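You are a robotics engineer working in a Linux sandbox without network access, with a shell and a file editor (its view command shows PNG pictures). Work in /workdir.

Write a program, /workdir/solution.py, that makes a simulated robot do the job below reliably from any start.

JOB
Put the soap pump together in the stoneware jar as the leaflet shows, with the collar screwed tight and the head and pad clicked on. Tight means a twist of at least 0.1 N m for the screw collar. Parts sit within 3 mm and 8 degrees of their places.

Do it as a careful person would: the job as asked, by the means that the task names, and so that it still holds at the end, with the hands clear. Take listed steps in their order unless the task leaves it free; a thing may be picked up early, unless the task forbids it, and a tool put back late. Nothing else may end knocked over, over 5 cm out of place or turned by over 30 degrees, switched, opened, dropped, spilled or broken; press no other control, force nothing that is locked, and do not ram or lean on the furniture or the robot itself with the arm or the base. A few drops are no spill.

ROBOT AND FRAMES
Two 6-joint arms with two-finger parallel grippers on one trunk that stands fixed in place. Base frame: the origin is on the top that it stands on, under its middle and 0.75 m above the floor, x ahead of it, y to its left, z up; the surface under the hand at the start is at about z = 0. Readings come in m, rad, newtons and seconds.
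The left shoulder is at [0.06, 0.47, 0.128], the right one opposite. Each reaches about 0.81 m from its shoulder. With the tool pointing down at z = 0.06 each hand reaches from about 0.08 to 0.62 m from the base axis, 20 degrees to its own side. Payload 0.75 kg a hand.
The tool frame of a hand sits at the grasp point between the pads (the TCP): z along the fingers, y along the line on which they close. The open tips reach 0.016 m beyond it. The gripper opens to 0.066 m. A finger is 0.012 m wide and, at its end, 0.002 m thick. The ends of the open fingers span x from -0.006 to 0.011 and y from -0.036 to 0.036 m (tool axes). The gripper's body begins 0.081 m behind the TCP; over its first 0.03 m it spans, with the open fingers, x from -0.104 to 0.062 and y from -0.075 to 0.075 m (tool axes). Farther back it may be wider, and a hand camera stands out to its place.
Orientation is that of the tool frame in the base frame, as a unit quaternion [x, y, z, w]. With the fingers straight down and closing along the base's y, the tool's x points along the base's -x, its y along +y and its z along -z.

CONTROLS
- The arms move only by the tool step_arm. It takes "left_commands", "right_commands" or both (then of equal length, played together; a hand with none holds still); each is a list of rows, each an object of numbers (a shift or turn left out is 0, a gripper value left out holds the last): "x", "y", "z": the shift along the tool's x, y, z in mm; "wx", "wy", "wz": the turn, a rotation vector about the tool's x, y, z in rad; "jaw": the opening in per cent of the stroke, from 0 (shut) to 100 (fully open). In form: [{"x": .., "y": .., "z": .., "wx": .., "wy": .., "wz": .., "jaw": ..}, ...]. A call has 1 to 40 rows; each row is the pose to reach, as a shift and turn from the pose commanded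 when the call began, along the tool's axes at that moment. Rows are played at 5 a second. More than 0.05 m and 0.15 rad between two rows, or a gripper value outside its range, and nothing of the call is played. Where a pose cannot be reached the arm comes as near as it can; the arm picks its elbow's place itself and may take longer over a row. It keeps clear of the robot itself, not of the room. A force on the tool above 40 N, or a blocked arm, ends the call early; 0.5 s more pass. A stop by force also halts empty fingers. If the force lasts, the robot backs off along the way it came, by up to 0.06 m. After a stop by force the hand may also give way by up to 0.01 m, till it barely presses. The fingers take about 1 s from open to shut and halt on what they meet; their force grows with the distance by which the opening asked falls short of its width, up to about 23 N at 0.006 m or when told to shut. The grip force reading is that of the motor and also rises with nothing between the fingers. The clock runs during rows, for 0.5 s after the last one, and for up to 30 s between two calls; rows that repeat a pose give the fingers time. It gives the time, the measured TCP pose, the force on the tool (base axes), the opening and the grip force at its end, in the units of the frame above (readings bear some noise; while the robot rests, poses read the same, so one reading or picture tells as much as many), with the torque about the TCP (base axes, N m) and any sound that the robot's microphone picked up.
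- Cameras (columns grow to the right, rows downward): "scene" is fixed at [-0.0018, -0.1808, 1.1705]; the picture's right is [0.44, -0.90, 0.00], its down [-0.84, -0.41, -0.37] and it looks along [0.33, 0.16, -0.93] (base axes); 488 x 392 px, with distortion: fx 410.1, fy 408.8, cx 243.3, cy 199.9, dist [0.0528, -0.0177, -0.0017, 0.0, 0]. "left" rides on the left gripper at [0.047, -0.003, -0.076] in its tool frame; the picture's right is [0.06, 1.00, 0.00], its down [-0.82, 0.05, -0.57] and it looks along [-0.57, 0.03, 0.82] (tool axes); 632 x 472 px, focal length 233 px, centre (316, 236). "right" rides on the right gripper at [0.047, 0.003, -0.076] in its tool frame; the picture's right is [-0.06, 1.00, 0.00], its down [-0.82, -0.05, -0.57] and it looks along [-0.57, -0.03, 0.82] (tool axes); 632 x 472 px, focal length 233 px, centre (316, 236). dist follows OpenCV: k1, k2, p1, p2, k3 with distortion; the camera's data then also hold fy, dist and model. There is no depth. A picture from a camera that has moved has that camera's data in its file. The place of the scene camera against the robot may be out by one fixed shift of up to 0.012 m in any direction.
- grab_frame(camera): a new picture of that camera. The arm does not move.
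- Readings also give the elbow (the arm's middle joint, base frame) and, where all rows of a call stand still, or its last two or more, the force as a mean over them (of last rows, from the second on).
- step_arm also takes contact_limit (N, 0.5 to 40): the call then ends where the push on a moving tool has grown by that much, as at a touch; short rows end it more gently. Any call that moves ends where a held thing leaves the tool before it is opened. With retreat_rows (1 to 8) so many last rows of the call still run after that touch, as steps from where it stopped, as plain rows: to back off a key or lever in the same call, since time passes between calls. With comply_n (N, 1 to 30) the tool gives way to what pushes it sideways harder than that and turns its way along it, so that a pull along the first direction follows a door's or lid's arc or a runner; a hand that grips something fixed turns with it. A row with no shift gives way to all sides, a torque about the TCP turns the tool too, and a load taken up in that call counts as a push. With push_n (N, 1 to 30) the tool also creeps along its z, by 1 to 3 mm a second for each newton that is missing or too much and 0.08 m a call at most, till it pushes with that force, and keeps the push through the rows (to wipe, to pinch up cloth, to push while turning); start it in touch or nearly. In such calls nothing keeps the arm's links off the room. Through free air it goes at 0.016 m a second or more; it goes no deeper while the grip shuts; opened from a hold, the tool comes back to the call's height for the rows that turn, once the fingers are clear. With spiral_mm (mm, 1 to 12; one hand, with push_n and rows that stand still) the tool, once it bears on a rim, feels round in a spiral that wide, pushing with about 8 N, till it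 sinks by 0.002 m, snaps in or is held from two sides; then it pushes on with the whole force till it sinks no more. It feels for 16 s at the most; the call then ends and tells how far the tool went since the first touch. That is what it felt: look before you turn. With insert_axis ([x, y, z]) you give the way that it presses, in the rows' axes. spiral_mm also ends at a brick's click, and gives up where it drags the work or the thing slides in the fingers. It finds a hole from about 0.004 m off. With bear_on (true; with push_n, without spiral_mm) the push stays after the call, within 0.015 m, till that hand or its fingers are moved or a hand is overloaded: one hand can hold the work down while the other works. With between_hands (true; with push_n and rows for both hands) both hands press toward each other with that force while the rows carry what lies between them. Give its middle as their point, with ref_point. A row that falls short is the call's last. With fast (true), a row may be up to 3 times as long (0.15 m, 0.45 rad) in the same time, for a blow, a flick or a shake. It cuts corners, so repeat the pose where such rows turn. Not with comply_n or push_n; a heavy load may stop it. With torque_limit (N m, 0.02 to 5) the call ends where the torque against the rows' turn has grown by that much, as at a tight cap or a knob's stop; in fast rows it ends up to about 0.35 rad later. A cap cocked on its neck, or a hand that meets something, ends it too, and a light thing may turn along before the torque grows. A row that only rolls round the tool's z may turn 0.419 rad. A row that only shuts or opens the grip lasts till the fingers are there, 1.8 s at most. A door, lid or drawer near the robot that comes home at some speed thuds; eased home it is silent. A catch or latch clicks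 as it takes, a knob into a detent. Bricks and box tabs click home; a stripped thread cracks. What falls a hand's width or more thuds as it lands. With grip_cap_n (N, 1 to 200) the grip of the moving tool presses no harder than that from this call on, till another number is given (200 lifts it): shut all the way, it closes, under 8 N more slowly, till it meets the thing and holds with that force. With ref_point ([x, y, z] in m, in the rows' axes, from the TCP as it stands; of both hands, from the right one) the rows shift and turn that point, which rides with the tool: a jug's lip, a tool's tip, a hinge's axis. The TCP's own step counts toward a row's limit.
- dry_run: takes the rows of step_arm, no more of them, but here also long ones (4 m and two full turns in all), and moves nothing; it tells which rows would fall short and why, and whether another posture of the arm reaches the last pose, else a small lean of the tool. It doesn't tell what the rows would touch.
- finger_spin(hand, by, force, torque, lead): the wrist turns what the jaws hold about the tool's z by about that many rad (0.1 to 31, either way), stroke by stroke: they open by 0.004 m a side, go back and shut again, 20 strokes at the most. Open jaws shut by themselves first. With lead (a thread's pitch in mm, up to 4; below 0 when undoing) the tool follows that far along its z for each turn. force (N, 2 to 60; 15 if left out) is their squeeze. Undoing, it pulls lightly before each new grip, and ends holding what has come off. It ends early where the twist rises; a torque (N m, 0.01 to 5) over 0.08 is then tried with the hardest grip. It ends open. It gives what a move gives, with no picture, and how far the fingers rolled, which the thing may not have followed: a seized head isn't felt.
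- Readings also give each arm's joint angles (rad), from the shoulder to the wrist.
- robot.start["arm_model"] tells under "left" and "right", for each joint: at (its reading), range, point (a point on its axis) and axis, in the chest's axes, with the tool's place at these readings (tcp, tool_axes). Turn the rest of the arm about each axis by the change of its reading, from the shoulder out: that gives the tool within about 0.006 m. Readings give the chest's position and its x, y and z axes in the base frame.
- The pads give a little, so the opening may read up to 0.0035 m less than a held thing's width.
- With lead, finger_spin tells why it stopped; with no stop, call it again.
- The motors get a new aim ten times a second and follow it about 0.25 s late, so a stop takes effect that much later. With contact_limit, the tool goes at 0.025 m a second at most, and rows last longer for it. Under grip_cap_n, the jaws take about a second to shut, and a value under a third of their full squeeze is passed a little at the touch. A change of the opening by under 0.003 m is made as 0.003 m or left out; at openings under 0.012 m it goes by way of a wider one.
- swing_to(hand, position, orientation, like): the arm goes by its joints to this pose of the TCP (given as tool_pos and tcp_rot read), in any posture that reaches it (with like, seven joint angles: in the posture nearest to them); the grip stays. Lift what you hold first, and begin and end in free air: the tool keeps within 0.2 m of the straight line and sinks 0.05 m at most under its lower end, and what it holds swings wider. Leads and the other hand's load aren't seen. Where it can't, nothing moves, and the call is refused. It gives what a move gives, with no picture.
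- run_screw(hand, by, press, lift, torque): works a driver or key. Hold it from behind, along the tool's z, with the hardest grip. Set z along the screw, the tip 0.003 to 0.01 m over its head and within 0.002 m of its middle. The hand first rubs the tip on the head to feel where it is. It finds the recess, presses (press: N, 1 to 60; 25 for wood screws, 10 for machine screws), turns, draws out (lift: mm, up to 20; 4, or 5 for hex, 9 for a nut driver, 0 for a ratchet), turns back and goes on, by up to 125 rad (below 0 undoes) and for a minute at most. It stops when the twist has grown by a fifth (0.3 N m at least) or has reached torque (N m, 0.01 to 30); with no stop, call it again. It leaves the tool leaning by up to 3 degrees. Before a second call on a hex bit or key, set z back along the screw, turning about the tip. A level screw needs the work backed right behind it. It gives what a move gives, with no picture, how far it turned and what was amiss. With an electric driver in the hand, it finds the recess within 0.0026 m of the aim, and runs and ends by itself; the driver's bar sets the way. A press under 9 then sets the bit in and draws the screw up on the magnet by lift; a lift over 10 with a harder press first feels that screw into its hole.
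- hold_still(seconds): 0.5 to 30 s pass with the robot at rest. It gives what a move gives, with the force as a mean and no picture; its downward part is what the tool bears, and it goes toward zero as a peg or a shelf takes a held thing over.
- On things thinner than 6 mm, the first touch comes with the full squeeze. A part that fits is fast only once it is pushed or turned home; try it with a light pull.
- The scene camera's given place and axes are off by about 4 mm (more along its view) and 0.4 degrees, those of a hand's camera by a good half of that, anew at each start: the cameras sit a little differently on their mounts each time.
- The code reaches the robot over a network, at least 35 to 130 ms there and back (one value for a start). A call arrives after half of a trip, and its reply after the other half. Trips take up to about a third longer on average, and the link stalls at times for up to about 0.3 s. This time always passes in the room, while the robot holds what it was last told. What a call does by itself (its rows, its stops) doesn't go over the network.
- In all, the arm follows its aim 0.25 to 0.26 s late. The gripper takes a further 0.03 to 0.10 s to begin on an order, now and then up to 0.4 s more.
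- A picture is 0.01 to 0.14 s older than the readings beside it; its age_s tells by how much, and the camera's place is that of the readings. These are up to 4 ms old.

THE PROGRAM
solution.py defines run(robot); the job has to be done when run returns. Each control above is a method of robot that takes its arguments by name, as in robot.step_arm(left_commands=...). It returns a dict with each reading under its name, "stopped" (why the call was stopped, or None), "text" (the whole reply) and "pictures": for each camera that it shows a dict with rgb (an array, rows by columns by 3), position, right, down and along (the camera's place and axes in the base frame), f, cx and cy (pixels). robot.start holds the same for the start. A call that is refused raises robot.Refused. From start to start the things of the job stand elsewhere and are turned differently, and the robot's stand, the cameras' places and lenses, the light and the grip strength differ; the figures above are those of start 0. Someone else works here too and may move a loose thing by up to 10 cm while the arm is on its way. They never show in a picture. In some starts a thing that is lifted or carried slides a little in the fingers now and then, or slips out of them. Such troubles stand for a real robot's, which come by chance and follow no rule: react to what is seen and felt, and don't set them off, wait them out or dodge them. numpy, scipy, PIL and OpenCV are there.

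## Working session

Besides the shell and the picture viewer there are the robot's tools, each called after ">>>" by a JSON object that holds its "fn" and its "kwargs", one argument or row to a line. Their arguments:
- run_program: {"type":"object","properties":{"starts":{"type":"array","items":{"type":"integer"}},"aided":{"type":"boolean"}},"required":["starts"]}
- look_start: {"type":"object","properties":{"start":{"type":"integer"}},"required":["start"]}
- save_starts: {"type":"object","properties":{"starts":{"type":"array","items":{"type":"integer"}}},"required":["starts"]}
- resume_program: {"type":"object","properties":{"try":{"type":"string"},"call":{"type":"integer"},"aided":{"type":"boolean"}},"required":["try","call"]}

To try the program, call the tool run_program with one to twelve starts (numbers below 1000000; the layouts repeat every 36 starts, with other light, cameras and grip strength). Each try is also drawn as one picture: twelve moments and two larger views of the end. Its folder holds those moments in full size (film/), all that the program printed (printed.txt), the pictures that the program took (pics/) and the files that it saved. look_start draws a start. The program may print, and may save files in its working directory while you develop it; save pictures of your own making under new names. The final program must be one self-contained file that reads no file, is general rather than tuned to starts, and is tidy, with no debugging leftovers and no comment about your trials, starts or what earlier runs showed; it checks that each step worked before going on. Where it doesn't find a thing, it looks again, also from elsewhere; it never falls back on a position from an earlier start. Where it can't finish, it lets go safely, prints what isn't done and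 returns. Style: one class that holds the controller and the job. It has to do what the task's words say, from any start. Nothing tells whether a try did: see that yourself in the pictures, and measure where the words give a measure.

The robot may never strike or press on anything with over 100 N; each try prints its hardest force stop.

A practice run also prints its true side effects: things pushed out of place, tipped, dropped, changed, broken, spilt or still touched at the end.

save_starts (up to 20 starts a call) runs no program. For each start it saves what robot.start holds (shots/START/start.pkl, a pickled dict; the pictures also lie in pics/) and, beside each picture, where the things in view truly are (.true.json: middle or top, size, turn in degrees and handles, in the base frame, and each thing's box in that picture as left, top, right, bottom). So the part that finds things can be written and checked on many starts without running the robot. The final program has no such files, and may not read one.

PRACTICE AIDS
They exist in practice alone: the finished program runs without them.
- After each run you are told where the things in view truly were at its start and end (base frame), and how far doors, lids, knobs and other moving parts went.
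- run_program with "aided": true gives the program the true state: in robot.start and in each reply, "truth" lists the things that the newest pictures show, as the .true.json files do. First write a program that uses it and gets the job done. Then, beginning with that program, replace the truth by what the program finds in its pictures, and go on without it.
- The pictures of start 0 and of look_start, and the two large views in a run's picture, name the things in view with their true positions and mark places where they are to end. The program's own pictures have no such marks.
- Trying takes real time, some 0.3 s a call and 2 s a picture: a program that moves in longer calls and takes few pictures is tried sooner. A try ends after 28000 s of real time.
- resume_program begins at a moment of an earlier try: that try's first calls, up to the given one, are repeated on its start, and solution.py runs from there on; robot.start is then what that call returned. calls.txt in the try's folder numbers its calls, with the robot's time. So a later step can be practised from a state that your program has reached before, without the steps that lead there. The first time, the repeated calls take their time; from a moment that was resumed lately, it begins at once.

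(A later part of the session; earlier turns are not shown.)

```bash
cd /workdir; cat src/parts.py src/arm.py
```

```text
from geom import *
#--
# ---------------------------------------------------------------- the things of the job

BOARD_TOP = 7 * MM
BOARD_HALF = np.array([135, 195]) * MM
PEGS = [(-95, 85, 4.3, 12), (-100, 15, 4.4, 12), (-100, -50, 8.9, 12.9), (-95, -105, 6.1, 16), (75, -132.6, 4.5, 15),
        (-95, 155, 10.5, 15)]
BOARD = [block((-135, 135), (-195, 195), (0, 6.5)), block((55, 95), (80.5, 185.5), (7, 42.5)),
         *(lathe([(radius, 7), (radius, top), (0, top)], (x, y, 0)) for x, y, radius, top in PEGS)]
JAR = [lathe([(48, 0), (52, 4.8), (52, 83.6), (46.1, 97.1), (18.6, 104.1), (18.6, 118), (14.8, 118), (14.8, 98)])]
JAR_RADIUS = 52 * MM
TIGHT_TWIST = .13

# Each part stands on the origin of its own frame, the way up it is built in; tab and spout point along x.
SHAPES = dict(
    seal=[lathe([(12.7, 0), (13.4, 0), (14.6, 1.5), (14.6, 7.3), (18.5, 7.3), (18.5, 11.8), (13.6, 11.8), (12.7, 10.8), (12.7, 0)])],
    barrel=[lathe([(4.5, 0), (7, 0), (12.3, 10), (12.3, 60), (18.2, 60), (18.2, 64), (11, 64), (10.1, 63), (10.1, 10), (4.5, 4)])],
    tube=[lathe([(0, 0), (4, 0), (4, 58), (9.75, 58), (9.75, 66), (4.35, 66), (3.4, 63), (3.4, 50)])],
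    ball=[sphere(7, (0, 0, 7))],
    spring=[lathe([(9.5, 0), (9.5, 28), (7.9, 28), (7.9, 0), (9.5, 0)])],
    piston=[lathe([(0, 0), (10, 0), (10, 10.2), (6.05, 10.2), (6.05, 60.7), (4.8, 62), (0, 62)])],
    guide=[lathe([(9.7, 0), (9.7, 5.3), (16.1, 5.3), (16.1, 9), (9.9, 9), (9.9, 18.2), (9.1, 19), (6.2, 19), (6.2, 0), (9.7, 0)])],
    collar=[lathe([(22.4, 0), (22.4, 27), (10.35, 27), (10.35, 25), (19.5, 25), (19.5, 0), (22.4, 0)])],
    sleeve=[lathe([(11.1, 0), (11.1, 14), (6.2, 14), (6.2, 0), (11.1, 0)]), block((10.9, 22), (-1.9, 1.9), (0, 14))],
    head=[lathe([(7.2, 0), (12, 0), (12, 27), (11, 28), (4.5, 28), (4.5, 33), (0, 33), (0, 17), (6, 17), (6, 1.2), (7.2, 0)]),
          lathe([(4.1, 11), (4.1, 42)], (0, 0, 21.8), (0, np.pi / 2, 0)),
          lathe([(4.1, 0), (4.1, 10.3), (0, 10.3)], (42, 0, 21.8), (0, np.radians(139), 0))],
    pad=[lathe([(5, 6), (5, 0), (15, 0), (15, 9.8), (13.2, 11), (0, 11)])])

# Colours, against that of the board: red and blue tint, their spread, and the range of lightness.
COLOURS = dict(orange=(.27, -.24, .05, -.5, .2), blue=(-.16, .14, .04, -.5, .3), yellow=(.09, -.32, .07, -.5, .3),
               green=(-.23, -.16, .06, -.8, .2), red=(.52, -.06, .1, -.9, .2), white=(.02, -.02, .025, .12, 1),
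               black=(.015, .005, .035, -2, -.27), steel=(.01, 0, .06, -2, 1))

# The leaflet's order. Lengths in mm: the heights and the width at which a part is gripped; the height of its foot
# over the jar's when seated; how deep it is led into or onto its base, and how nearly it is aimed; the jaw opening
# and the height on the part for pressing it; last, the most force in N that it is pressed home with, if it needs that.
STEPS = [
    # name     colour    grip     width base      seat lead aim  press       force
    ('seal',   'orange', (11.2,), 6,    'jar',    110, 4,   .6,  (27, 11.8), 22),
    ('barrel', 'white',  (63,),   36.4, 'seal',   62,  56,  2,   (27, 64),   18),
    ('tube',   'blue',   (66,),   19.5, 'barrel', 15,  60,  2,   None,       0),
    ('ball',   'steel',  (7,),    14,   'barrel', 78,  4,   1.5, None,       0),
    ('spring', 'steel',  (21,),   19,   'barrel', 81,  14,  .7,  None,       0),
    ('piston', 'yellow', (52,),   12,   'barrel', 109, 7,   .7,  (4, 62),    31),
    ('guide',  'green',  (16,),   19.8, 'piston', 121, 48,  .6,  (24, 9),    0),
    ('collar', 'black',  (19,),   44.8, 'piston', 106, 57,  1.5, None,       0),
    ('sleeve', 'red',    (9,),    22.2, 'piston', 140, 29,  .6,  (15, 14),   0),
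    ('head',   'black',  (7, 10), 24,   'piston', 154, 11,  .6,  (13, 28),   31),
    ('pad',    'white',  (8,),    30,   'head',   182, 2.5, .5,  (13, 11),   31)]
SEAL_WALL = 15.2 * MM

# Hand camera in the tool frame, and the middle between the ends of the fingers.
MOUNT = pose(np.array([45.9, -2.7, -75.4]) * MM, (-.4905, -.46166, 1.45962))
TIP = np.array([3.8, 0, 15.5]) * MM
TOOL_DOWN = pose(turn=(0, np.pi, 0))
FULL_OPENING = 66 * MM
JOINTS = [0, 1, 3, 4, 5, 6]
JOINT_STIFFNESS = 180
WIDEST_ROLL = 2.4
HOVER = pose((0, 0, -35 * MM))


def make_part(name, colour, grip, width, base, seat, lead, aim, press, force):
    points = outline(SHAPES[name])
    low, high = points.min(0), points.max(0)
    part = Record(name=name, shape=SHAPES[name], outline=points, middle=(low + high) / 2, height=high[2], colour=colour,
                  grip_heights=np.array(grip) * MM, width=width * MM, base=base, seat=seat * MM, lead=lead * MM, aim=aim * MM,
                  press=press and np.array(press) * MM, force=force, keyed=len(SHAPES[name]) > 1,
                  aside=SEAL_WALL * (name == 'seal'), sunk=name in ('tube', 'ball', 'spring'), snaps=name in ('head', 'pad'),
                  T=None, grip=None, since=0, on_jar=False, pressed=0, turns=0, tries=0, clicks=0, tight=False)

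    cloud = np.random.default_rng(0).uniform(low, high, (3000, 3))
    part.body = cloud[gap_to([variant(part, np.eye(4))], cloud) < 0][:60]

    # Holds are tool poses in the part's frame: one row for each spin about its axis, one column for each style.
    styles = np.array([(lean, height, depth) for lean in angles(15, -165, 181) for height in part.grip_heights for depth in (3 * MM, 5 * MM)])
    holds = np.array([pose(UP * height) @ TOOL_DOWN @ turned(lean, 1) @ pose((0, part.aside, depth) - TIP) for lean, height, depth in styles])
    part.holds = np.array([turned(spin) @ holds for spin in angles(10)])
    part.leans, part.shallow = styles[:, 0], styles[:, 2] < 4 * MM
    touching = gap_to([variant(part, np.eye(4))], apply(part.holds, hand_points(part.width + MM)[:90])).min(-1) < 0
    part.fouls = touching & (name != 'seal')
    return part


def label_pattern():
    """The word on the jar's wall, with a margin: one column for each degree, one row for each mm from 60 down to 31."""
    letters = []
    for letter in 'SOAP':
        drawn = cv2.putText(np.zeros((120, 120), np.uint8), letter, (10, 100), cv2.FONT_HERSHEY_SIMPLEX, 3.5, 255, 14)
        x, y, width, height = cv2.boundingRect(drawn)
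        letters.append(np.pad(cv2.resize(drawn[y:y + height, x:x + width], (16, 16), interpolation=cv2.INTER_AREA), ((7, 7), (1, 0))))
    return cv2.GaussianBlur(np.pad(np.hstack(letters), ((0, 0), (5, 6))).astype(np.float32), (0, 0), 1)


def hand_points(opening):
    """Points on the fingers, the gripper's body and the wrist, in the tool frame."""
    points = []
    for back in (0, 2, 5, 9, 14, 20, 28, 38, 50, 65, 80):
        for across in np.linspace(0, 1, 3 + back // 20):
            x, thick = -1.3 - .375 * back + across * (10.3 + .58 * back), 1.5 + back * (.1 + .33 * across ** .5)
            points += [(x, side * (opening / MM / 2 + y), 15.5 - back) for side in (1, -1) for y in (.1 * back, thick)]
    points += [(x, y, -81) for x in np.linspace(-104, 62, 10) for y in np.linspace(-75, 75, 9)]
    points += [(x, y, z) for x in (-104, -50, 0, 62) for y in np.linspace(-75, 75, 5) for z in (-110, -140)]
    points += [(x, y, z) for x in (-40, 40) for y in (-40, 40) for z in (-180, -230)]
    return np.array(points) * MM
from parts import *
class Arm:
#--
    def __init__(self, robot):
        self.robot = robot
        model, chest = robot.start['arm_model']['left'], np.array(robot.start['chest position'])
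        self.zero, self.limits = np.array(model['at'])[JOINTS], np.array(model['range'])[JOINTS]
        self.pivots, self.axes = np.array(model['point'])[JOINTS] + chest, unit(np.array(model['axis'])[JOINTS])
        self.twists = np.zeros((6, 4, 4))
        for twist, pivot, axis in zip(self.twists, self.pivots, self.axes):
            twist[:3, :3], twist[:3, 3] = np.cross(np.eye(3), axis), np.cross(pivot, axis)
        self.home = pose(model['tcp'] + chest, Rotation.from_matrix(np.transpose(model['tool_axes'])).as_rotvec())

        # Friction: how far each joint ends from its aim after moving backward (row 0) or forward (row 1).
        self.lag = np.array([[5.5, 27, 15, 2.5, 4, 5], [-5.5, 6, 4, -2.5, -3, -5]]) * 1e-3
        self.clicks = 0
        self.begin_calibration()
        self.note(robot.start)
        self.aim, self.jaw, self.mount = self.q.copy(), 100., MOUNT
        self.parts = {row[0]: make_part(*row) for row in STEPS}
        self.board = self.jar = self.held = self.bore = self.white = self.given_mount = None
        self.front, self.front_seen = np.pi, False
        self.views, self.looks, self.random = [], 0, np.random.default_rng(0)

    # ------------------------------------------------------------ kinematics

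    def chain(self, q, true=True):
        """Tool pose, link frames, joint pivots and joint axes; true adds the calibration."""
        angle = (q - self.zero)[..., None, None]
        joints = np.eye(4) + np.sin(angle) * self.twists + (1 - np.cos(angle)) * (self.twists @ self.twists)
        frames = [np.eye(4)]
        if true:
            frames, joints = [self.link_errors[0]], joints @ self.link_errors[1:]
        for i in range(6):
            frames.append(frames[-1] @ joints[..., i, :, :])
        links = np.stack(frames[1:], -3)
        axes = (links[..., :3, :3] @ self.axes[:, :, None])[..., 0]
        pivots = (links[..., :3, :3] @ self.pivots[:, :, None])[..., 0] + links[..., :3, 3]
        jacobian = np.concatenate([np.cross(axes, (frames[-1] @ self.home)[..., None, :3, 3] - pivots), axes], -1)
        return Record(tool=frames[-1] @ self.home, frames=frames, pivots=pivots, jacobian=np.swapaxes(jacobian, -1, -2))

    def joints_for(self, T, q=None, true=True):
        """Joint angles for tool poses T, sought from q; NaN where there are none."""
        if q is None:
            away = T[..., :3, 3] - self.pivots[1]
            q = np.zeros(T.shape[:-2] + (6,)) + (0, .3, 1.4, 0, 1.4, 0)
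            q[..., 0] = -np.arctan2(away[..., 1], away[..., 0])
            q[..., 5] = np.arctan2(-T[..., 0, 1] - T[..., 1, 0], T[..., 1, 1] - T[..., 0, 0]) + q[..., 0]
        for _ in range(25):
            arm = self.chain(q, true)
            miss = offset(T, arm.tool)
            if np.abs(miss).max(initial=0) < 1e-7:
                break
            across = np.swapaxes(arm.jacobian, -1, -2)
            step = np.linalg.solve(across @ arm.jacobian + 1e-6 * np.eye(6), across @ miss[..., None])[..., 0]
            q = q + step * .4 / np.maximum(np.abs(step).max(-1, keepdims=True), .4)
        return np.where(np.abs(miss).max(-1, keepdims=True) < 1e-4, wrapped(q), np.nan)

    def comfort(self, q):
        """Margin in rad to the joint limits, to a stretched arm or wrist, and of the elbow to the side."""
        elbow_room = (self.pivots[1, 1] + .035 - self.chain(np.nan_to_num(q)).pivots[..., 2, 1]) * 5
        margins = [(q - self.limits[:, 0]).min(-1) - .08, (self.limits[:, 1] - q).min(-1) - .08,
                   q[..., 2] - .42, q[..., 4] - .3, 1.7 - np.abs(q[..., 3]), elbow_room]
        return np.nan_to_num(np.min(margins, 0), nan=-1)

    @property
    def tool(self):
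        return self.chain(self.q).tool

    # ------------------------------------------------------------ moving

    def note(self, reading):
        """Take in a reading; the tool's position is read more finely than the joints are."""
        self.reading, self.opening, self.push = reading, reading['left_finger_gap'], reading['left_contact_force'][2]
        self.clicks += bool(re.search('heard:.*(snap|click)', reading['text']))
        q = np.array(reading['left_joint angles'])[JOINTS]
        arm = self.chain(q, true=False)
        read = pose(reading['left_tool_pos'], Rotation.from_quat(reading['left_tcp_rot']).as_rotvec())
        weight = np.repeat([15., 1.], 3)
        self.q = q + np.linalg.lstsq(np.vstack([arm.jacobian * weight[:, None], np.eye(6)]),
                                     np.r_[offset(read, arm.tool) * weight, np.zeros(6)], rcond=None)[0]

    def send(self, aims):
        """Play joint aims as rows; tells whether all of them were played."""
        for first in range(0, len(aims), 40):
            batch = np.array(aims[first:first + 40])
            steps = offset(inv(self.chain(self.aim, False).tool) @ self.chain(batch, False).tool, np.eye(4))
            rows = [dict(zip(('x', 'y', 'z', 'wx', 'wy', 'wz', 'jaw'), map(float, [*step[:3] / MM, *step[3:], self.jaw])))
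                    for step in steps]
            self.note(self.robot.step_arm(left_commands=rows))
            if self.reading['stopped'] or 'out of reach' in self.reading['text']:
                self.aim = self.q.copy()
                return False
            self.aim = batch[-1]
        return True

    def lead(self, path):
        """Aims that drive the joints along a path, each led by its friction lag; also the way each joint goes last."""
        aims, aim, q, way = [], self.aim, self.q, np.full(6, -1)
        for goal in [self.q + np.clip(path[0] - self.q, -1e-3, 1e-3), *path]:
            moves = np.abs(goal - q) > 7e-4
            way = np.where(moves, goal > q, way)
            aim, q = np.where(moves, goal - self.lag[way, range(6)], aim), np.where(moves, goal, q)
            aims.append(aim)
        return self.spaced(aims) + aims[-1:], way

    def follow(self, path, free=True):
        """Drive the joints along a path; in free air their lag is relearnt on arrival."""
        aims, way = self.lead(path)
        if not self.send(aims):
            raise RuntimeError('the arm was stopped: %s' % self.reading['stopped'])
        if self.held and not self.holds(self.held):
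            raise RuntimeError('the %s slipped out' % self.held.name)
        for joint in np.flatnonzero((way >= 0) & free):
            self.lag[way[joint], joint] += .4 * np.clip(self.q[joint] - path[-1][joint], -.01, .01)

    def spaced(self, aims):
        """The aims with as many in between as the size of a row calls for."""
        out = [self.aim]
        for aim in aims:
            last = out[-1]
            count = int(max(np.abs(aim - last)[:3].sum() * .7 / .048, np.abs(aim - last).sum() / .145)) + 1
            out += [last + (aim - last) * (i + 1) / count for i in range(count)]
        return out[1:]

    def line_to(self, T, stride=.01):
        """Joint path that takes the tool straight to T."""
        start = self.tool
        step = offset(T, start)
        count = int(max(np.linalg.norm(step[:3]) / stride, np.linalg.norm(step[3:]) / .06)) + 1
        path = self.joints_for(np.array([nudged(start, step * (i + 1) / count) for i in range(count)]), np.tile(self.q, (count, 1)))
        if self.comfort(path).min() < -.07:
            raise RuntimeError('a pose is out of reach')
        return path

    def move(self, T, within=None, height_weight=.25, tries=5):
        """Go straight to T and, if asked, correct until the finger tips are that near to it; height counts for less."""
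        for _ in range(tries if within else 1):
            self.follow(self.line_to(T))
            if within and np.linalg.norm((apply(self.tool, TIP) - apply(T, TIP)) * (1, 1, height_weight)) < within:
                break

    def set_jaw(self, opening):
        self.jaw = float(np.clip(opening / FULL_OPENING * 100, 0, 100))
        self.send([self.aim] * 7)

    def holds(self, part):
        return -4 * MM < self.opening - part.width < 3 * MM

    def swing(self, q):
        """Go to joint angles by an absolute command, after which the commanded pose is known exactly."""
        T = self.chain(q, False).tool
        self.note(self.robot.swing_to(hand='left', position=T[:3, 3].tolist(), like=np.insert(q, 2, 0).tolist(),
                                      orientation=Rotation.from_matrix(T[:3, :3]).as_quat().tolist()))
        self.aim = self.q.copy() if self.reading['stopped'] else q

    # ------------------------------------------------------------ keeping clear

    def known(self, without=None):
        """The board, the jar and the parts whose places are known and that are not in the hand."""
        left_out = [thing.name for thing in (without, self.held) if thing]
        return [thing for thing in (self.board, self.jar, *self.parts.values()) if thing.T is not None and thing.name not in left_out]

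    def clearance(self, tools, opening, things=None, loaded=False):
        """Room between the hand and the things at each tool pose; the parts behind the finger tips count as thicker."""
        points = hand_points(opening)
        margins = np.minimum(.07 * (TIP[2] - points[:, 2]), 8 * MM)
        if loaded and self.held:
            load = apply(self.held.grip, self.held.outline[::3])
            points, margins = np.vstack([points, load]), np.r_[margins, np.zeros(len(load))]
        points = apply(tools, points)
        return (np.minimum(gap_to(self.known() if things is None else things, points), points[..., 2]) - margins).min(-1)

    def beside_board(self, points):
        return (np.abs((points - self.board.T[:3, 3]) @ self.board.T[:3, :2]) - BOARD_HALF).max(-1)

    def overhang(self, tools):
        """How far the hand reaches, at the height of bottles, into the room around the board where others' things stand."""
        points = apply(tools, hand_points(.04))
        return np.maximum(np.minimum(self.beside_board(points) - .045, (.19 - points[..., 2]) * 2), 0).max(-1)

    def way_up(self, q, height):
        """Joint path from q up to a height: straight while that is in reach, then by the shoulder."""
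        start = self.chain(q).tool
        rises = np.arange(.02, height - start[2, 3] + .019, .02)
        path = self.joints_for(np.array([start] + [raised(start, rise) for rise in rises]), q)[1:]
        path = [q, *path[np.cumprod(self.comfort(path) > -.03) > 0]]
        while self.chain(path[-1]).tool[2, 3] < height - .01 and self.comfort(step := path[-1] - (0, .04, 0, 0, 0, 0)) > -.06:
            path.append(step)
        return path

    def travel(self, T, q=None):
        """Bring the tool to T by the lowest way that keeps clear."""
        q = self.joints_for(T) if q is None else q
        if self.comfort(q) < -.06:
            raise RuntimeError('a pose is out of reach')
        ways = []
        for height in np.r_[0, .11:.32:.04][int(np.abs(q - self.q).sum() > .5):]:
            up, down = self.way_up(self.q, height), self.way_up(q, height)[::-1]
            across = np.linspace(up[-1], down[0], int(np.abs(down[0] - up[-1]).sum() / .07) + 2)
            room = self.clearance(self.chain(np.array([*up, *across, *down])).tool, max(self.opening, self.jaw / 100 * FULL_OPENING), loaded=True)
            wanted = np.full(len(room), min(.02, .7 * room[0], .7 * room[-1]))
            wanted[len(up):-len(down)] = .02 if height else wanted[0]
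            ways.append(Record(path=[*up[1:], *across[:-1:2], across[-1], *down], score=(room - wanted).min(), room=room.min()))
            if ways[-1].score >= 0:
                break
        if best_of(ways).room < min(0, room[0] - MM):
            raise RuntimeError('there is no clear way')
        self.follow(best_of(ways).path)

    # ------------------------------------------------------------ looking

    def snap(self):
        """A view from the hand camera, with the joint angles that go with its given pose."""
        view = make_view(self.robot.grab_frame(camera='left')['pictures']['left'])
        self.q = view.q = self.joints_for(view.T @ inv(self.given_mount), self.q, true=False)
        view.opening = self.opening
        return view

    def set_camera(self, view, T):
        view.T, view.tool = T, T @ inv(self.mount)
        view.hand = [Record(shape=finger_shape(view.opening, 1), T=view.tool)]
        view.load = [Record(shape=self.held.shape, T=view.tool @ self.held.grip)] if self.held else []

    def look(self):
        """Take a picture and improve the calibration and the jar's place with it."""
        view = self.snap()
        self.calibrate(view)
        self.looks += 1
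        self.views, view.number = self.views[-15:] + [view], self.looks
        return view

    def find_mount(self, views):
        """The camera's true pose on the gripper, from the edges of the open fingers in its pictures."""
        views = [Record(**{**vars(view), 'T': MOUNT, 'hand': []}) for view in views]
        shape = finger_shape(np.mean([view.opening for view in views]))
        tries = [fit(Record(shape=shape, T=pose(shift * MM)), views, [.005] * 3 + [.002] * 3, reaches=(12, 6, 3))
                 for shift in np.mgrid[-3:4:3, -2:3:2, -8:9:4].reshape(3, -1).T]
        return inv(best_of(tries).T) @ MOUNT

    def begin_calibration(self):
        """The unknowns: a small pose error for the stand and behind each joint, and the place of the jar."""
        self.errors, self.link_errors = np.zeros((7, 6)), np.tile(np.eye(4), (7, 1, 1))
        self.doubt = np.diag(np.r_[[.015, .015, .008, .01, .01, .03], ([.0005] * 3 + [.0015] * 3) * 6, .01, .01] ** 2)
        for i, (axis, sigma) in enumerate(zip(self.axes, (.02, .01, .01, .04, .04, .04))):
            self.doubt[6 * i + 9:6 * i + 12, 6 * i + 9:6 * i + 12] += np.outer(axis, axis) * sigma ** 2

    def doubt_jar(self, shift):
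        self.doubt[42:, 42:] += np.eye(2) * shift ** 2

    def calibrate(self, view):
        """Kalman update from the edges of the board and the jar; leaves the best camera pose in the view."""
        self.doubt += np.diag(np.r_[[.0002] * 3, [0] * 39, [.0003] * 2] ** 2)
        arm = self.chain(view.q)
        camera, jar = arm.tool @ self.mount, self.jar.T
        effect = np.zeros((8, 44))
        effect[6:, 42:] = np.eye(2)
        for i, (frame, pivot) in enumerate(zip(arm.frames, [self.pivots[0], *arm.pivots])):
            effect[:3, 6 * i:6 * i + 3] = effect[3:6, 6 * i + 3:6 * i + 6] = frame[:3, :3]
            effect[:3, 6 * i + 3:6 * i + 6] = np.cross(frame[:3, :3].T, camera[:3, 3] - pivot).T
        doubt = effect @ self.doubt @ effect.T + np.diag(np.r_[[.0002] * 3, [.001] * 3, 0, 0] ** 2)
        prior, wobble = inv(doubt), np.sqrt(np.diag(doubt)[3:5].max())
        turns = np.arange(-.12, .121, .03) if wobble > .02 else [0]
        reaches = (10, 5, 3) if wobble > .003 or doubt[6, 6] > MM ** 2 else (5, 3)
        tries = [self.match_landmarks(view, camera, jar, prior, (a, b), reaches) for a in turns for b in turns]
        score, shift, information = max(tries, key=lambda result: result[0])
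        self.jar.T = jar
        view.support, view.surprise = score, shift @ prior @ shift
        if score < .25 or view.surprise > 60:
            return self.set_camera(view, camera)
        gain = self.doubt @ effect.T @ prior
        self.doubt = self.doubt - gain @ (doubt - inv(prior + information / 4)) @ gain.T
        self.doubt = (self.doubt + self.doubt.T) / 2
        self.errors += (gain @ shift)[:42].reshape(7, 6)
        self.link_errors = np.array([pose(pivot + error[:3], error[3:]) @ pose(-pivot)
                                     for error, pivot in zip(self.errors, [self.pivots[0], *self.pivots])])
        self.move_jar(pose((*shift[6:], 0)))
        self.set_camera(view, nudged(camera, shift[:6]))

    def match_landmarks(self, view, camera, jar, prior, first_turn, reaches):
        """Shift of the camera and the jar that best explains the view; also its score and information."""
        self.set_camera(view, nudged(camera, np.r_[0, 0, 0, first_turn, 0]))
        self.jar.T = jar
        for reach in reaches:
            blockers, rows = self.known() + view.hand + view.load, []
            for mark in (self.board, self.jar):
                edges = visible_edges(view, mark, [thing for thing in blockers if thing is not mark])
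                slopes = np.c_[-edges.pull, np.cross(view.T[:3, 3] - edges.points, edges.pull), edges.pull[:, :2] * (mark is self.jar)]
                rows.append((slopes, *edge_peaks(view, edges, reach)))
            back = np.r_[offset(camera, view.T), (jar - self.jar.T)[:2, 3]]
            step, information, support = solve_edges(*map(np.concatenate, zip(*rows)), prior * 4, back, reach / 2)
            self.set_camera(view, nudged(view.T, step[:6]))
            self.jar.T = pose((*step[6:], 0)) @ self.jar.T
        return support.sum() / (len(support) + 30), np.r_[offset(view.T, camera), (self.jar.T - jar)[:2, 3]], information

    def built(self, without=None):
        return [self.jar] + [part for part in self.parts.values() if part.on_jar and part is not without]

    def move_jar(self, change):
        """Move the jar and all that is built on it."""
        for thing in self.built():
            thing.T = change @ thing.T
```

```bash
cd /workdir; cat src/find.py
```

```text
from arm import *
class Find(Arm):
#--
    # ------------------------------------------------------------ finding things

    def find_board(self, view):
        """Rough place of the board and the jar: a light rectangle of the board's size with the jar's edges on it."""
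        cell = 4 * MM
        x, y = np.meshgrid(np.arange(0, .8, cell), np.arange(-.4, .7, cell), indexing='ij')
        ground = np.stack([x, y, np.zeros_like(x)], -1)
        light = sample(view.image, project(view, ground))[..., 1:].mean(-1)
        light = np.clip(light - np.percentile(light, 30), 0, 60)
        x, y = np.meshgrid(*[np.arange(-65, 66) * cell] * 2, indexing='ij')
        yaws, contrast = angles(3, -90, 90), []
        for cos, sin in zip(np.cos(yaws), np.sin(yaws)):
            out = np.maximum(np.abs(x * cos + y * sin) - BOARD_HALF[0], np.abs(y * cos - x * sin) - BOARD_HALF[1])
            inner, outer = (out < 0) & (out > -.02), (out > 0) & (out < .02)
            contrast.append(cv2.filter2D(light, -1, inner / inner.sum() - outer / outer.sum()))
        contrast, found = np.array(contrast), []
        for index in peaks(contrast.max(0), 2, 20):
            T = pose(ground[index], UP * yaws[contrast[(..., *index)].argmax()])
            board = best_of(fit(Record(shape=BOARD[:2], T=T @ turned(flip)), [view], flat(.01, .05), reaches=(4, 2))
                            for flip in (0, np.pi))
            jar = self.find_jar(JAR, view, board.T[:3, 3], board.T, .03)
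            found.append(Record(board=board, jar=jar, score=board.score + jar.score))
        return best_of(found)

    def find_jar(self, shape, view, near, board, stride):
        """The best fit of the jar, standing on the board or beside it, within a hand's width of a place."""
        places = near[:2] + np.mgrid[-.12:.121:stride, -.12:.121:stride].reshape(2, -1).T
        on_board = (np.abs((places - board[:2, 3]) @ board[:2, :2]) < BOARD_HALF).all(1)
        return best_of(fit(Record(shape=shape, T=pose((*place, height))), [view], flat(stride, 1e-5), view.load, spacing=5)
                       for place, height in zip(places, on_board * BOARD_TOP))

    def check_jar(self, view):
        """Make sure that the jar stands where it is thought to; if it has to be sought, the step is broken off."""
        shape = [variant(piece, inv(self.jar.T) @ thing.T @ piece.T) for thing in self.built() for piece in thing.shape]
        here, found = (fit(Record(shape=shape, T=self.jar.T), [view], flat(shift, 1e-5), view.load, reaches)
                       for shift, reaches in ((.5 * MM, (3,)), (5 * MM, (16, 8, 4, 2))))
        if here.seen < 60 or here.score > max(.22, found.score - .1):
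            return
        surveys = 0
        while found.score < .33 or found.seen < 60:
            if (surveys := surveys + 1) > 6:
                raise RuntimeError('the jar is not to be seen')
            found = self.find_jar(shape, self.survey(view.number, self.jar.T), self.jar.T[:3, 3], self.board.T, .012)
        self.front_seen &= np.linalg.norm(found.T - self.jar.T) < 3 * MM
        self.move_jar(found.T @ inv(self.jar.T))
        self.doubt_jar(MM)
        if surveys:
            raise RuntimeError('the jar had to be found again')

    def read_label(self, view):
        """Bearing of the middle of the label on the jar's wall, and how well the view shows it there."""
        pattern, bearings = label_pattern(), angles(1, -39, 399)
        out = np.c_[np.cos(bearings), np.sin(bearings), 0 * bearings]
        wall = self.jar.T[:3, 3] + out * JAR_RADIUS + UP * np.arange(60, 30, -1)[:, None, None] * MM
        pixels = project(view, wall)
        facing = ((unit(view.T[:3, 3] - wall) * out).sum(-1) > .15) & in_frame(view, pixels)
        pale = np.log(sample(view.image, pixels)[..., 0])
        pale = (pale - pale[[0, 1, 2, -3, -2, -1]].mean(0)) * facing
        match = cv2.matchTemplate(pale + self.random.normal(0, .005, pale.shape).astype(np.float32), pattern, cv2.TM_CCOEFF_NORMED)[0]
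        match *= np.convolve(facing.all(0), np.ones(pattern.shape[1]), 'valid') > pattern.shape[1] - 8
        return Record(bearing=np.radians(match.argmax()), score=match.max())

    def find_front(self):
        """Find the side of the jar that bears the label, looking first from the robot's side."""
        for side in np.radians([180, 140, 220, 100, 260, 60, 300, 0]):
            out = np.array([np.cos(side), np.sin(side), 0])
            label = self.read_label(self.look_at(self.jar.T[:3, 3] + out * JAR_RADIUS + UP * .045, .1, (.8, .95), out[:2]))
            if label.score > .55:
                for part in self.built()[1:]:
                    part.T = self.jar.T @ turned(label.bearing - self.front) @ inv(self.jar.T) @ part.T
                self.front, self.front_seen = label.bearing, True
                return
        raise RuntimeError('the label of the jar was not found')

    def bore_profile(self, view):
        """Lightness of rings down in the barrel's bore, against that of its flange."""
        around = np.c_[np.cos(angles(10)), np.sin(angles(10)), 0 * angles(10)]
        barrel = self.parts['barrel']
        rings = [around * radius * MM + UP * (barrel.height - depth * MM) for radius, depth in [*((r, 25) for r in range(2, 10)), (14.5, 0)]]
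        light = np.log(sample(view.image, project(view, apply(barrel.T, np.array(rings))))).mean((1, 2))
        return light[:-1] - light[-1]

    def height_over_floor(self, points):
        """Signed distance of points from the table or the board's plate."""
        return np.minimum(points[..., 2], np.maximum(self.beside_board(points), points[..., 2] - BOARD_TOP))

    def board_colour(self, view):
        points = apply(self.board.T, np.array([(x, y, BOARD_TOP) for x in np.linspace(-.9, .9, 12) * BOARD_HALF[0]
                                               for y in np.linspace(-.9, .9, 16) * BOARD_HALF[1]]))
        pixels = project(view, points)
        return np.median(sample(view.image, pixels[None])[0, self.in_sight(view, pixels[None])[0]], 0)

    def in_sight(self, view, pixels):
        """Which of a grid of pixels lie in the picture and show neither the hand nor the jar."""
        if view.covered is None:
            grid = np.stack(np.meshgrid(*(np.arange(0, size, 4.) for size in view.rgb.shape[1::-1])), -1)
            depth = hits([*view.hand, self.jar], view.T[:3, 3], rays_through(view, grid.reshape(-1, 2)))
            view.covered = cv2.dilate(np.isfinite(depth).reshape(grid.shape[:2]).astype(np.float32), np.ones((3, 3)))
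        return in_frame(view, pixels) & (sample(view.covered, pixels / 4) < .5)

    def likeness(self, view, pixels, colour):
        """How well a grid of pixels matches a colour, from 0 to 1; steel also has to glitter."""
        red, blue, spread, darkest, lightest = COLOURS[colour]
        tone = np.log(sample(view.image, pixels) / self.white)
        match = np.exp(-.5 * (((tone[..., ::2] - tone[..., 1:2] - (red, blue)) / spread) ** 2).sum(-1))
        if colour == 'steel':
            glitter = sample(view.glitter, pixels) / self.white.mean()
            return match * glitter ** 2 / (glitter ** 2 + .04 ** 2)
        return match * np.interp(tone.mean(-1), (darkest - .08, darkest, lightest, lightest + .08), (0, 1, 1, 0))

    def colour_contrast(self, part, views, others):
        """How much more of the part's colour the views show within its outline than around it."""
        inner, outer = [[0]], [[0]]
        for view in views:
            corners, eye = project(view, apply(part.T, part.outline)), view.T[:3, 3]
            low, high = corners.min(0), corners.max(0)
            pixels = np.stack(np.meshgrid(*np.linspace(1.2 * low - .2 * high, 1.2 * high - .2 * low, 20).T), -1).reshape(-1, 2)
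            rays, match = rays_through(view, pixels), self.likeness(view, pixels[None], part.colour)[0]
            own, other = hits([part], eye, rays), hits([*others, *view.hand], eye, rays)
            clear = in_frame(view, pixels) & np.isinf(own) & np.isinf(hits(view.hand, eye, rays))
            inner.append(match[in_frame(view, pixels) & (own < other)])
            outer.append(match[clear])
        return np.concatenate(inner).mean() - np.concatenate(outer).mean()

    @staticmethod
    def spread(part, T, shift, turn):
        """Spread of a part at pose T that may shift and may turn about its middle, in the ways that show."""
        turns = np.array([1, 1, part.keyed]) * turn * (part.name != 'ball')
        return spread_about(T @ pose(part.middle), np.r_[np.ones(3) * shift, turns] + 1e-6, T)

    def match(self, part, T, views, shift, turn, reaches=(8, 4, 2), resting=True):
        """A copy of the part fitted from pose T on, scored by its edges and its colour."""
        others, floor = self.neighbours(part, T), self.height_over_floor if resting else None
        guess = fit(variant(part, T), views, self.spread(part, T, shift, turn), others, reaches, floor=floor)
        guess.edges, guess.contrast = guess.score, self.colour_contrast(guess, views, others)
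        guess.score += guess.contrast / 2 - .015 * tilt(guess.T)
        return guess

    def neighbours(self, part, T):
        """The things that may hide a part at pose T."""
        return [thing for thing in self.known(part) if thing is self.board or thing is self.jar
                or np.linalg.norm((thing.T - T)[:2, 3]) < .06]

    def refine(self, part, T, views, tries, resting=True):
        """The best of several fits from around pose T."""
        steps = self.random.multivariate_normal(np.zeros(6), self.spread(part, T, 2.4 * MM, .16), tries - 1)
        return best_of(self.match(part, start, views, 3 * MM, .2, resting=resting) for start in [T, *(nudged(T, step) for step in steps)])

    def spots(self, part, views):
        """Places on the table where the views agree on the part's colour, the likeliest first."""
        cell = 3 * MM
        x, y = np.meshgrid(*(np.arange(-half, half, cell) + middle for half, middle in zip(BOARD_HALF + .25, self.board.T[:2, 3])))
        ground = np.stack([x, y, np.zeros_like(x)], -1)
        size, maps = part.outline[:, :2].std() / cell, []
        for height in np.arange(.01, part.height + .008, .01):
            total, count = 0 * x, 0
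            for view in views:
                pixels = project(view, ground + UP * height)
                seen = self.in_sight(view, pixels) * np.exp(-np.linalg.norm(ground - view.T[:3, 3], axis=-1) / .25)
                blurred = cv2.GaussianBlur(self.likeness(view, pixels, part.colour), (0, 0), 1)
                total, count = total + seen * np.sqrt(blurred), count + seen
            level = (total / (count + .15)) ** 2
            maps.append(cv2.GaussianBlur(level, (0, 0), size * .7) - cv2.GaussianBlur(level, (0, 0), size * 2.5))
        score = np.max(maps, 0)
        taken = gap_to([thing for thing in self.known(part) if thing is not self.board], ground + UP * .012) < 2 * MM
        score = np.where(taken, 0, score) * np.interp(self.beside_board(ground), (.07, .2), (1, .5))
        return [ground[index] for index in peaks(score, 7, 4) if score[index] > max(.2 * score.max(), .01)]

    def ways_to_lie(self, part):
        """Turns in which the part can rest: upright, on its head or on its side."""
        if part.name == 'ball':
            return [np.eye(4)]
        standing = [turned(spin) @ turned(flip, 0) for spin in angles(45 if part.keyed else 360) for flip in (0, np.pi)]
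        return standing + [turned(spin) @ turned(side, 0) for spin in angles(30) for side in (np.pi / 2, -np.pi / 2)[:1 + part.keyed]]

    def laid(self, part, turn, spot):
        """Pose of the part, turned so, with its middle over a spot and resting on what is there."""
        T = pose((*spot[:2], .1)) @ turn @ pose(-part.middle)
        points = apply(T, part.outline)
        return raised(T, -(points[:, 2] - BOARD_TOP * (self.beside_board(points) < 0)).min())

    def centred(self, part, T, views):
        """The part near pose T, shifted over the table to where its colour and its edges show best."""
        shifts = np.mgrid[-24:25:3, -24:25:3, :1].reshape(3, -1).T * MM
        total, count = np.zeros((2, 2, len(shifts)))
        for view in views:
            edges = visible_edges(view, variant(part, T), spacing=4)
            body, rims = (project(view, points + shifts[:, None]) for points in (apply(T, part.body), np.vstack([edges.points, T[:3, 3]])))
            across = np.vstack([edges.normals, (0, 0)]) * max(1.5 * MM * view.f / np.linalg.norm((view.T - T)[:3, 3]), 1)
            steps = ((sample(view.image, rims + across) - sample(view.image, rims - across)) ** 2).sum(-1)
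            for row, (pixels, match) in enumerate([(body, self.likeness(view, body, part.colour)), (rims, steps / (steps + 20 ** 2))]):
                seen = self.in_sight(view, pixels)
                total[row] += (seen * match).sum(1)
                count[row] += seen.sum(1)
        scores = (1, 2) @ (total / (count + 10))
        return Record(T=self.laid(part, pose(-T[:3, 3]) @ T, apply(T, part.middle) + shifts[scores.argmax()]), score=scores.max())

    def seek_at(self, part, spot, views):
        """The likeliest pose of the part near a spot."""
        guesses = [self.centred(part, self.laid(part, turn, spot), views) for turn in self.ways_to_lie(part)]
        guesses = guesses[:1] + sorted(guesses[1:], key=lambda guess: -guess.score)[:9 if part.keyed else 4]
        guesses = sorted((self.match(part, guess.T, views, 4 * MM, .2) for guess in guesses), key=lambda guess: -guess.score)
        return best_of(self.refine(part, guess.T, views, 6) for guess in guesses[:3])

    def nearest_views(self, part, point, count):
        """The views since the part last moved that show a point, the nearest first."""
        views = [view for view in self.views if view.number > part.since and self.in_sight(view, project(view, point)[None, None]).all()]
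        return sorted(views, key=lambda view: np.linalg.norm(view.T[:3, 3] - point))[:count]

    def search(self, part):
        """Poses at which the views may show the part, the likeliest first."""
        found = []
        for spot in self.spots(part, [view for view in self.views if view.number > part.since][-10:]):
            if views := self.nearest_views(part, spot + UP * (BOARD_TOP + part.height / 2), 4):
                guess = self.seek_at(part, spot, views)
                guess.score -= .1 / len(views) ** 2 + max(self.beside_board(spot) - .07, 0)
                found.append(guess)
                if guess.edges > .65 and guess.contrast > .4 and guess.score > .85:
                    break
        return sorted(found, key=lambda guess: -guess.score)

    def locate(self, part, tries=12):
        """Find the part; while no view shows it clearly, look again from nearer and from elsewhere."""
        last, part.T, checked = part.T, None, []
        for attempt in range(tries):
            guesses = self.search(part)
            enough = (.58 if part.name == 'ball' else .68) - .015 * attempt
            if guesses and guesses[0].edges > enough - .23 and guesses[0].contrast > .28 and guesses[0].score > enough:
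                part.T = guesses[0].T
                return
            spots = [apply(guess.T, part.middle) for guess in guesses if guess.score > .5]
            spots = [spot for spot in spots if sum(np.linalg.norm(spot - other) < .02 for other in checked) < 1 + attempt // 4]
            if spots and attempt % 3 < 2:
                checked.append(spots[0])
                self.look_at(spots[0], .07, (.3, .55))
            else:
                self.survey(part.since, last)
        raise RuntimeError('the %s was not found' % part.name)

    def confirm(self, part, view):
        """Fix the part's pose by a close view; tells whether it is still there."""
        resting = part.T[2, 3] < .09
        views = [view] + [other for other in self.nearest_views(part, apply(part.T, part.middle), 3) if other is not view]
        guess = self.match(part, self.refine(part, part.T, views, 4, resting).T, [view], MM, .03, (4, 2), resting)
        if resting and tilt(guess.T) < .1:
            upright = self.laid(part, turned(heading(guess.T)), apply(guess.T, part.middle))
            upright = self.match(part, upright, [view], (MM, MM, 0), (0, 0, .03), (4, 2), False)
            guess = upright if upright.edges > guess.edges - .04 else guess
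        part.T = guess.T
        return guess.edges > .3 and guess.contrast > .18 and guess.edges + guess.contrast > .62

    # ------------------------------------------------------------ choosing where to look from

    def viewpoints(self, targets, distance, leans):
        """Tool poses, with their joint angles, that point at the targets and are within reach and clear."""
        turns = np.array([turned(yaw) @ TOOL_DOWN @ turned(lean, 1) @ pose(-UP * distance) for yaw in angles(15) for lean in leans])
        tools = np.concatenate([pose(target) @ turns for target in targets])
        q = self.joints_for(tools)
        keep = self.comfort(q) > 0
        keep[keep] = (self.clearance(tools[keep], FULL_OPENING) > .01) & (self.overhang(tools[keep]) < .02)
        return tools[keep], q[keep]

    def shows(self, tools, points):
        """How well the camera sees each point from each tool pose: near, above the fingers and not behind the jar."""
        cameras = tools @ self.mount
        rays = points - cameras[:, None, :3, 3]
        across, down, ahead = np.moveaxis(rays @ cameras[:, :3, :3], -1, 0)
        free = (np.abs(across) < 1.2 * ahead) & (down > -.9 * ahead) & (down < -.2 * ahead)
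        for share in (.12, .25, .4):
            free &= gap_to([self.jar], points - rays * share) > 2 * MM
        return free * np.minimum(.27 / np.linalg.norm(rays, axis=-1), 1) ** 2

    def best_overview(self, since, near=None):
        """The viewpoint that adds the most to what the views since a given one show of the table, or of a place on it."""
        ground = apply(self.board.T, np.mgrid[-.35:.36:.025, -.4:.41:.025, .015:.016].reshape(3, -1).T)
        need = np.interp(self.beside_board(ground), (.07, .1, .2), (1, .1, .03))
        if near is not None:
            need = need * .2 + np.exp(-.5 * np.linalg.norm((ground - near[:3, 3])[:, :2], axis=1) ** 2 / .08 ** 2)
        for view in self.views:
            need = need * (1 - .7 * (view.number > since) * self.shows(view.tool[None], ground)[0])
        targets = apply(self.board.T, np.mgrid[-.12:.13:.12, -.18:.19:.12, :1].reshape(3, -1).T)
        tools, q = self.viewpoints(targets, .21, (0, .4))
        best = (self.shows(tools, ground) @ need * (1 - .02 * np.abs(q - self.q).sum(1))).argmax()
        return tools[best], q[best]

    def survey(self, since=0, near=None):
        self.jaw = 0. if self.held else 100.
        self.travel(*self.best_overview(since, near))
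        return self.look()

    def look_at(self, target, distance, slants, side=None):
        """Look at a point along a line that is so far off the vertical, from a given side or else from a new one."""
        self.jaw = 0. if self.held else 100.
        for distance in distance + np.array([0, .03, .07, .12]):
            tools, q = self.viewpoints([target], distance, np.arctan2(MOUNT[0, 3], distance - MOUNT[2, 3]) - np.array(slants))
            if len(tools):
                eyes = apply(tools, MOUNT[:3, 3])
                cost = .1 * np.abs(q - self.q).sum(1) + 3 * (self.shows(tools, target[None])[:, 0] == 0) * (target[2] < .1)
                if side is not None:
                    cost -= 5 * unit((eyes - target)[:, :2]) @ side
                for view in self.views[-6:]:
                    cost += np.exp(-np.linalg.norm(eyes - view.T[:3, 3], axis=1) / .04)
                self.travel(tools[cost.argmin()], q[cost.argmin()])
                return self.look()
        return self.survey(self.looks, pose(target))
```

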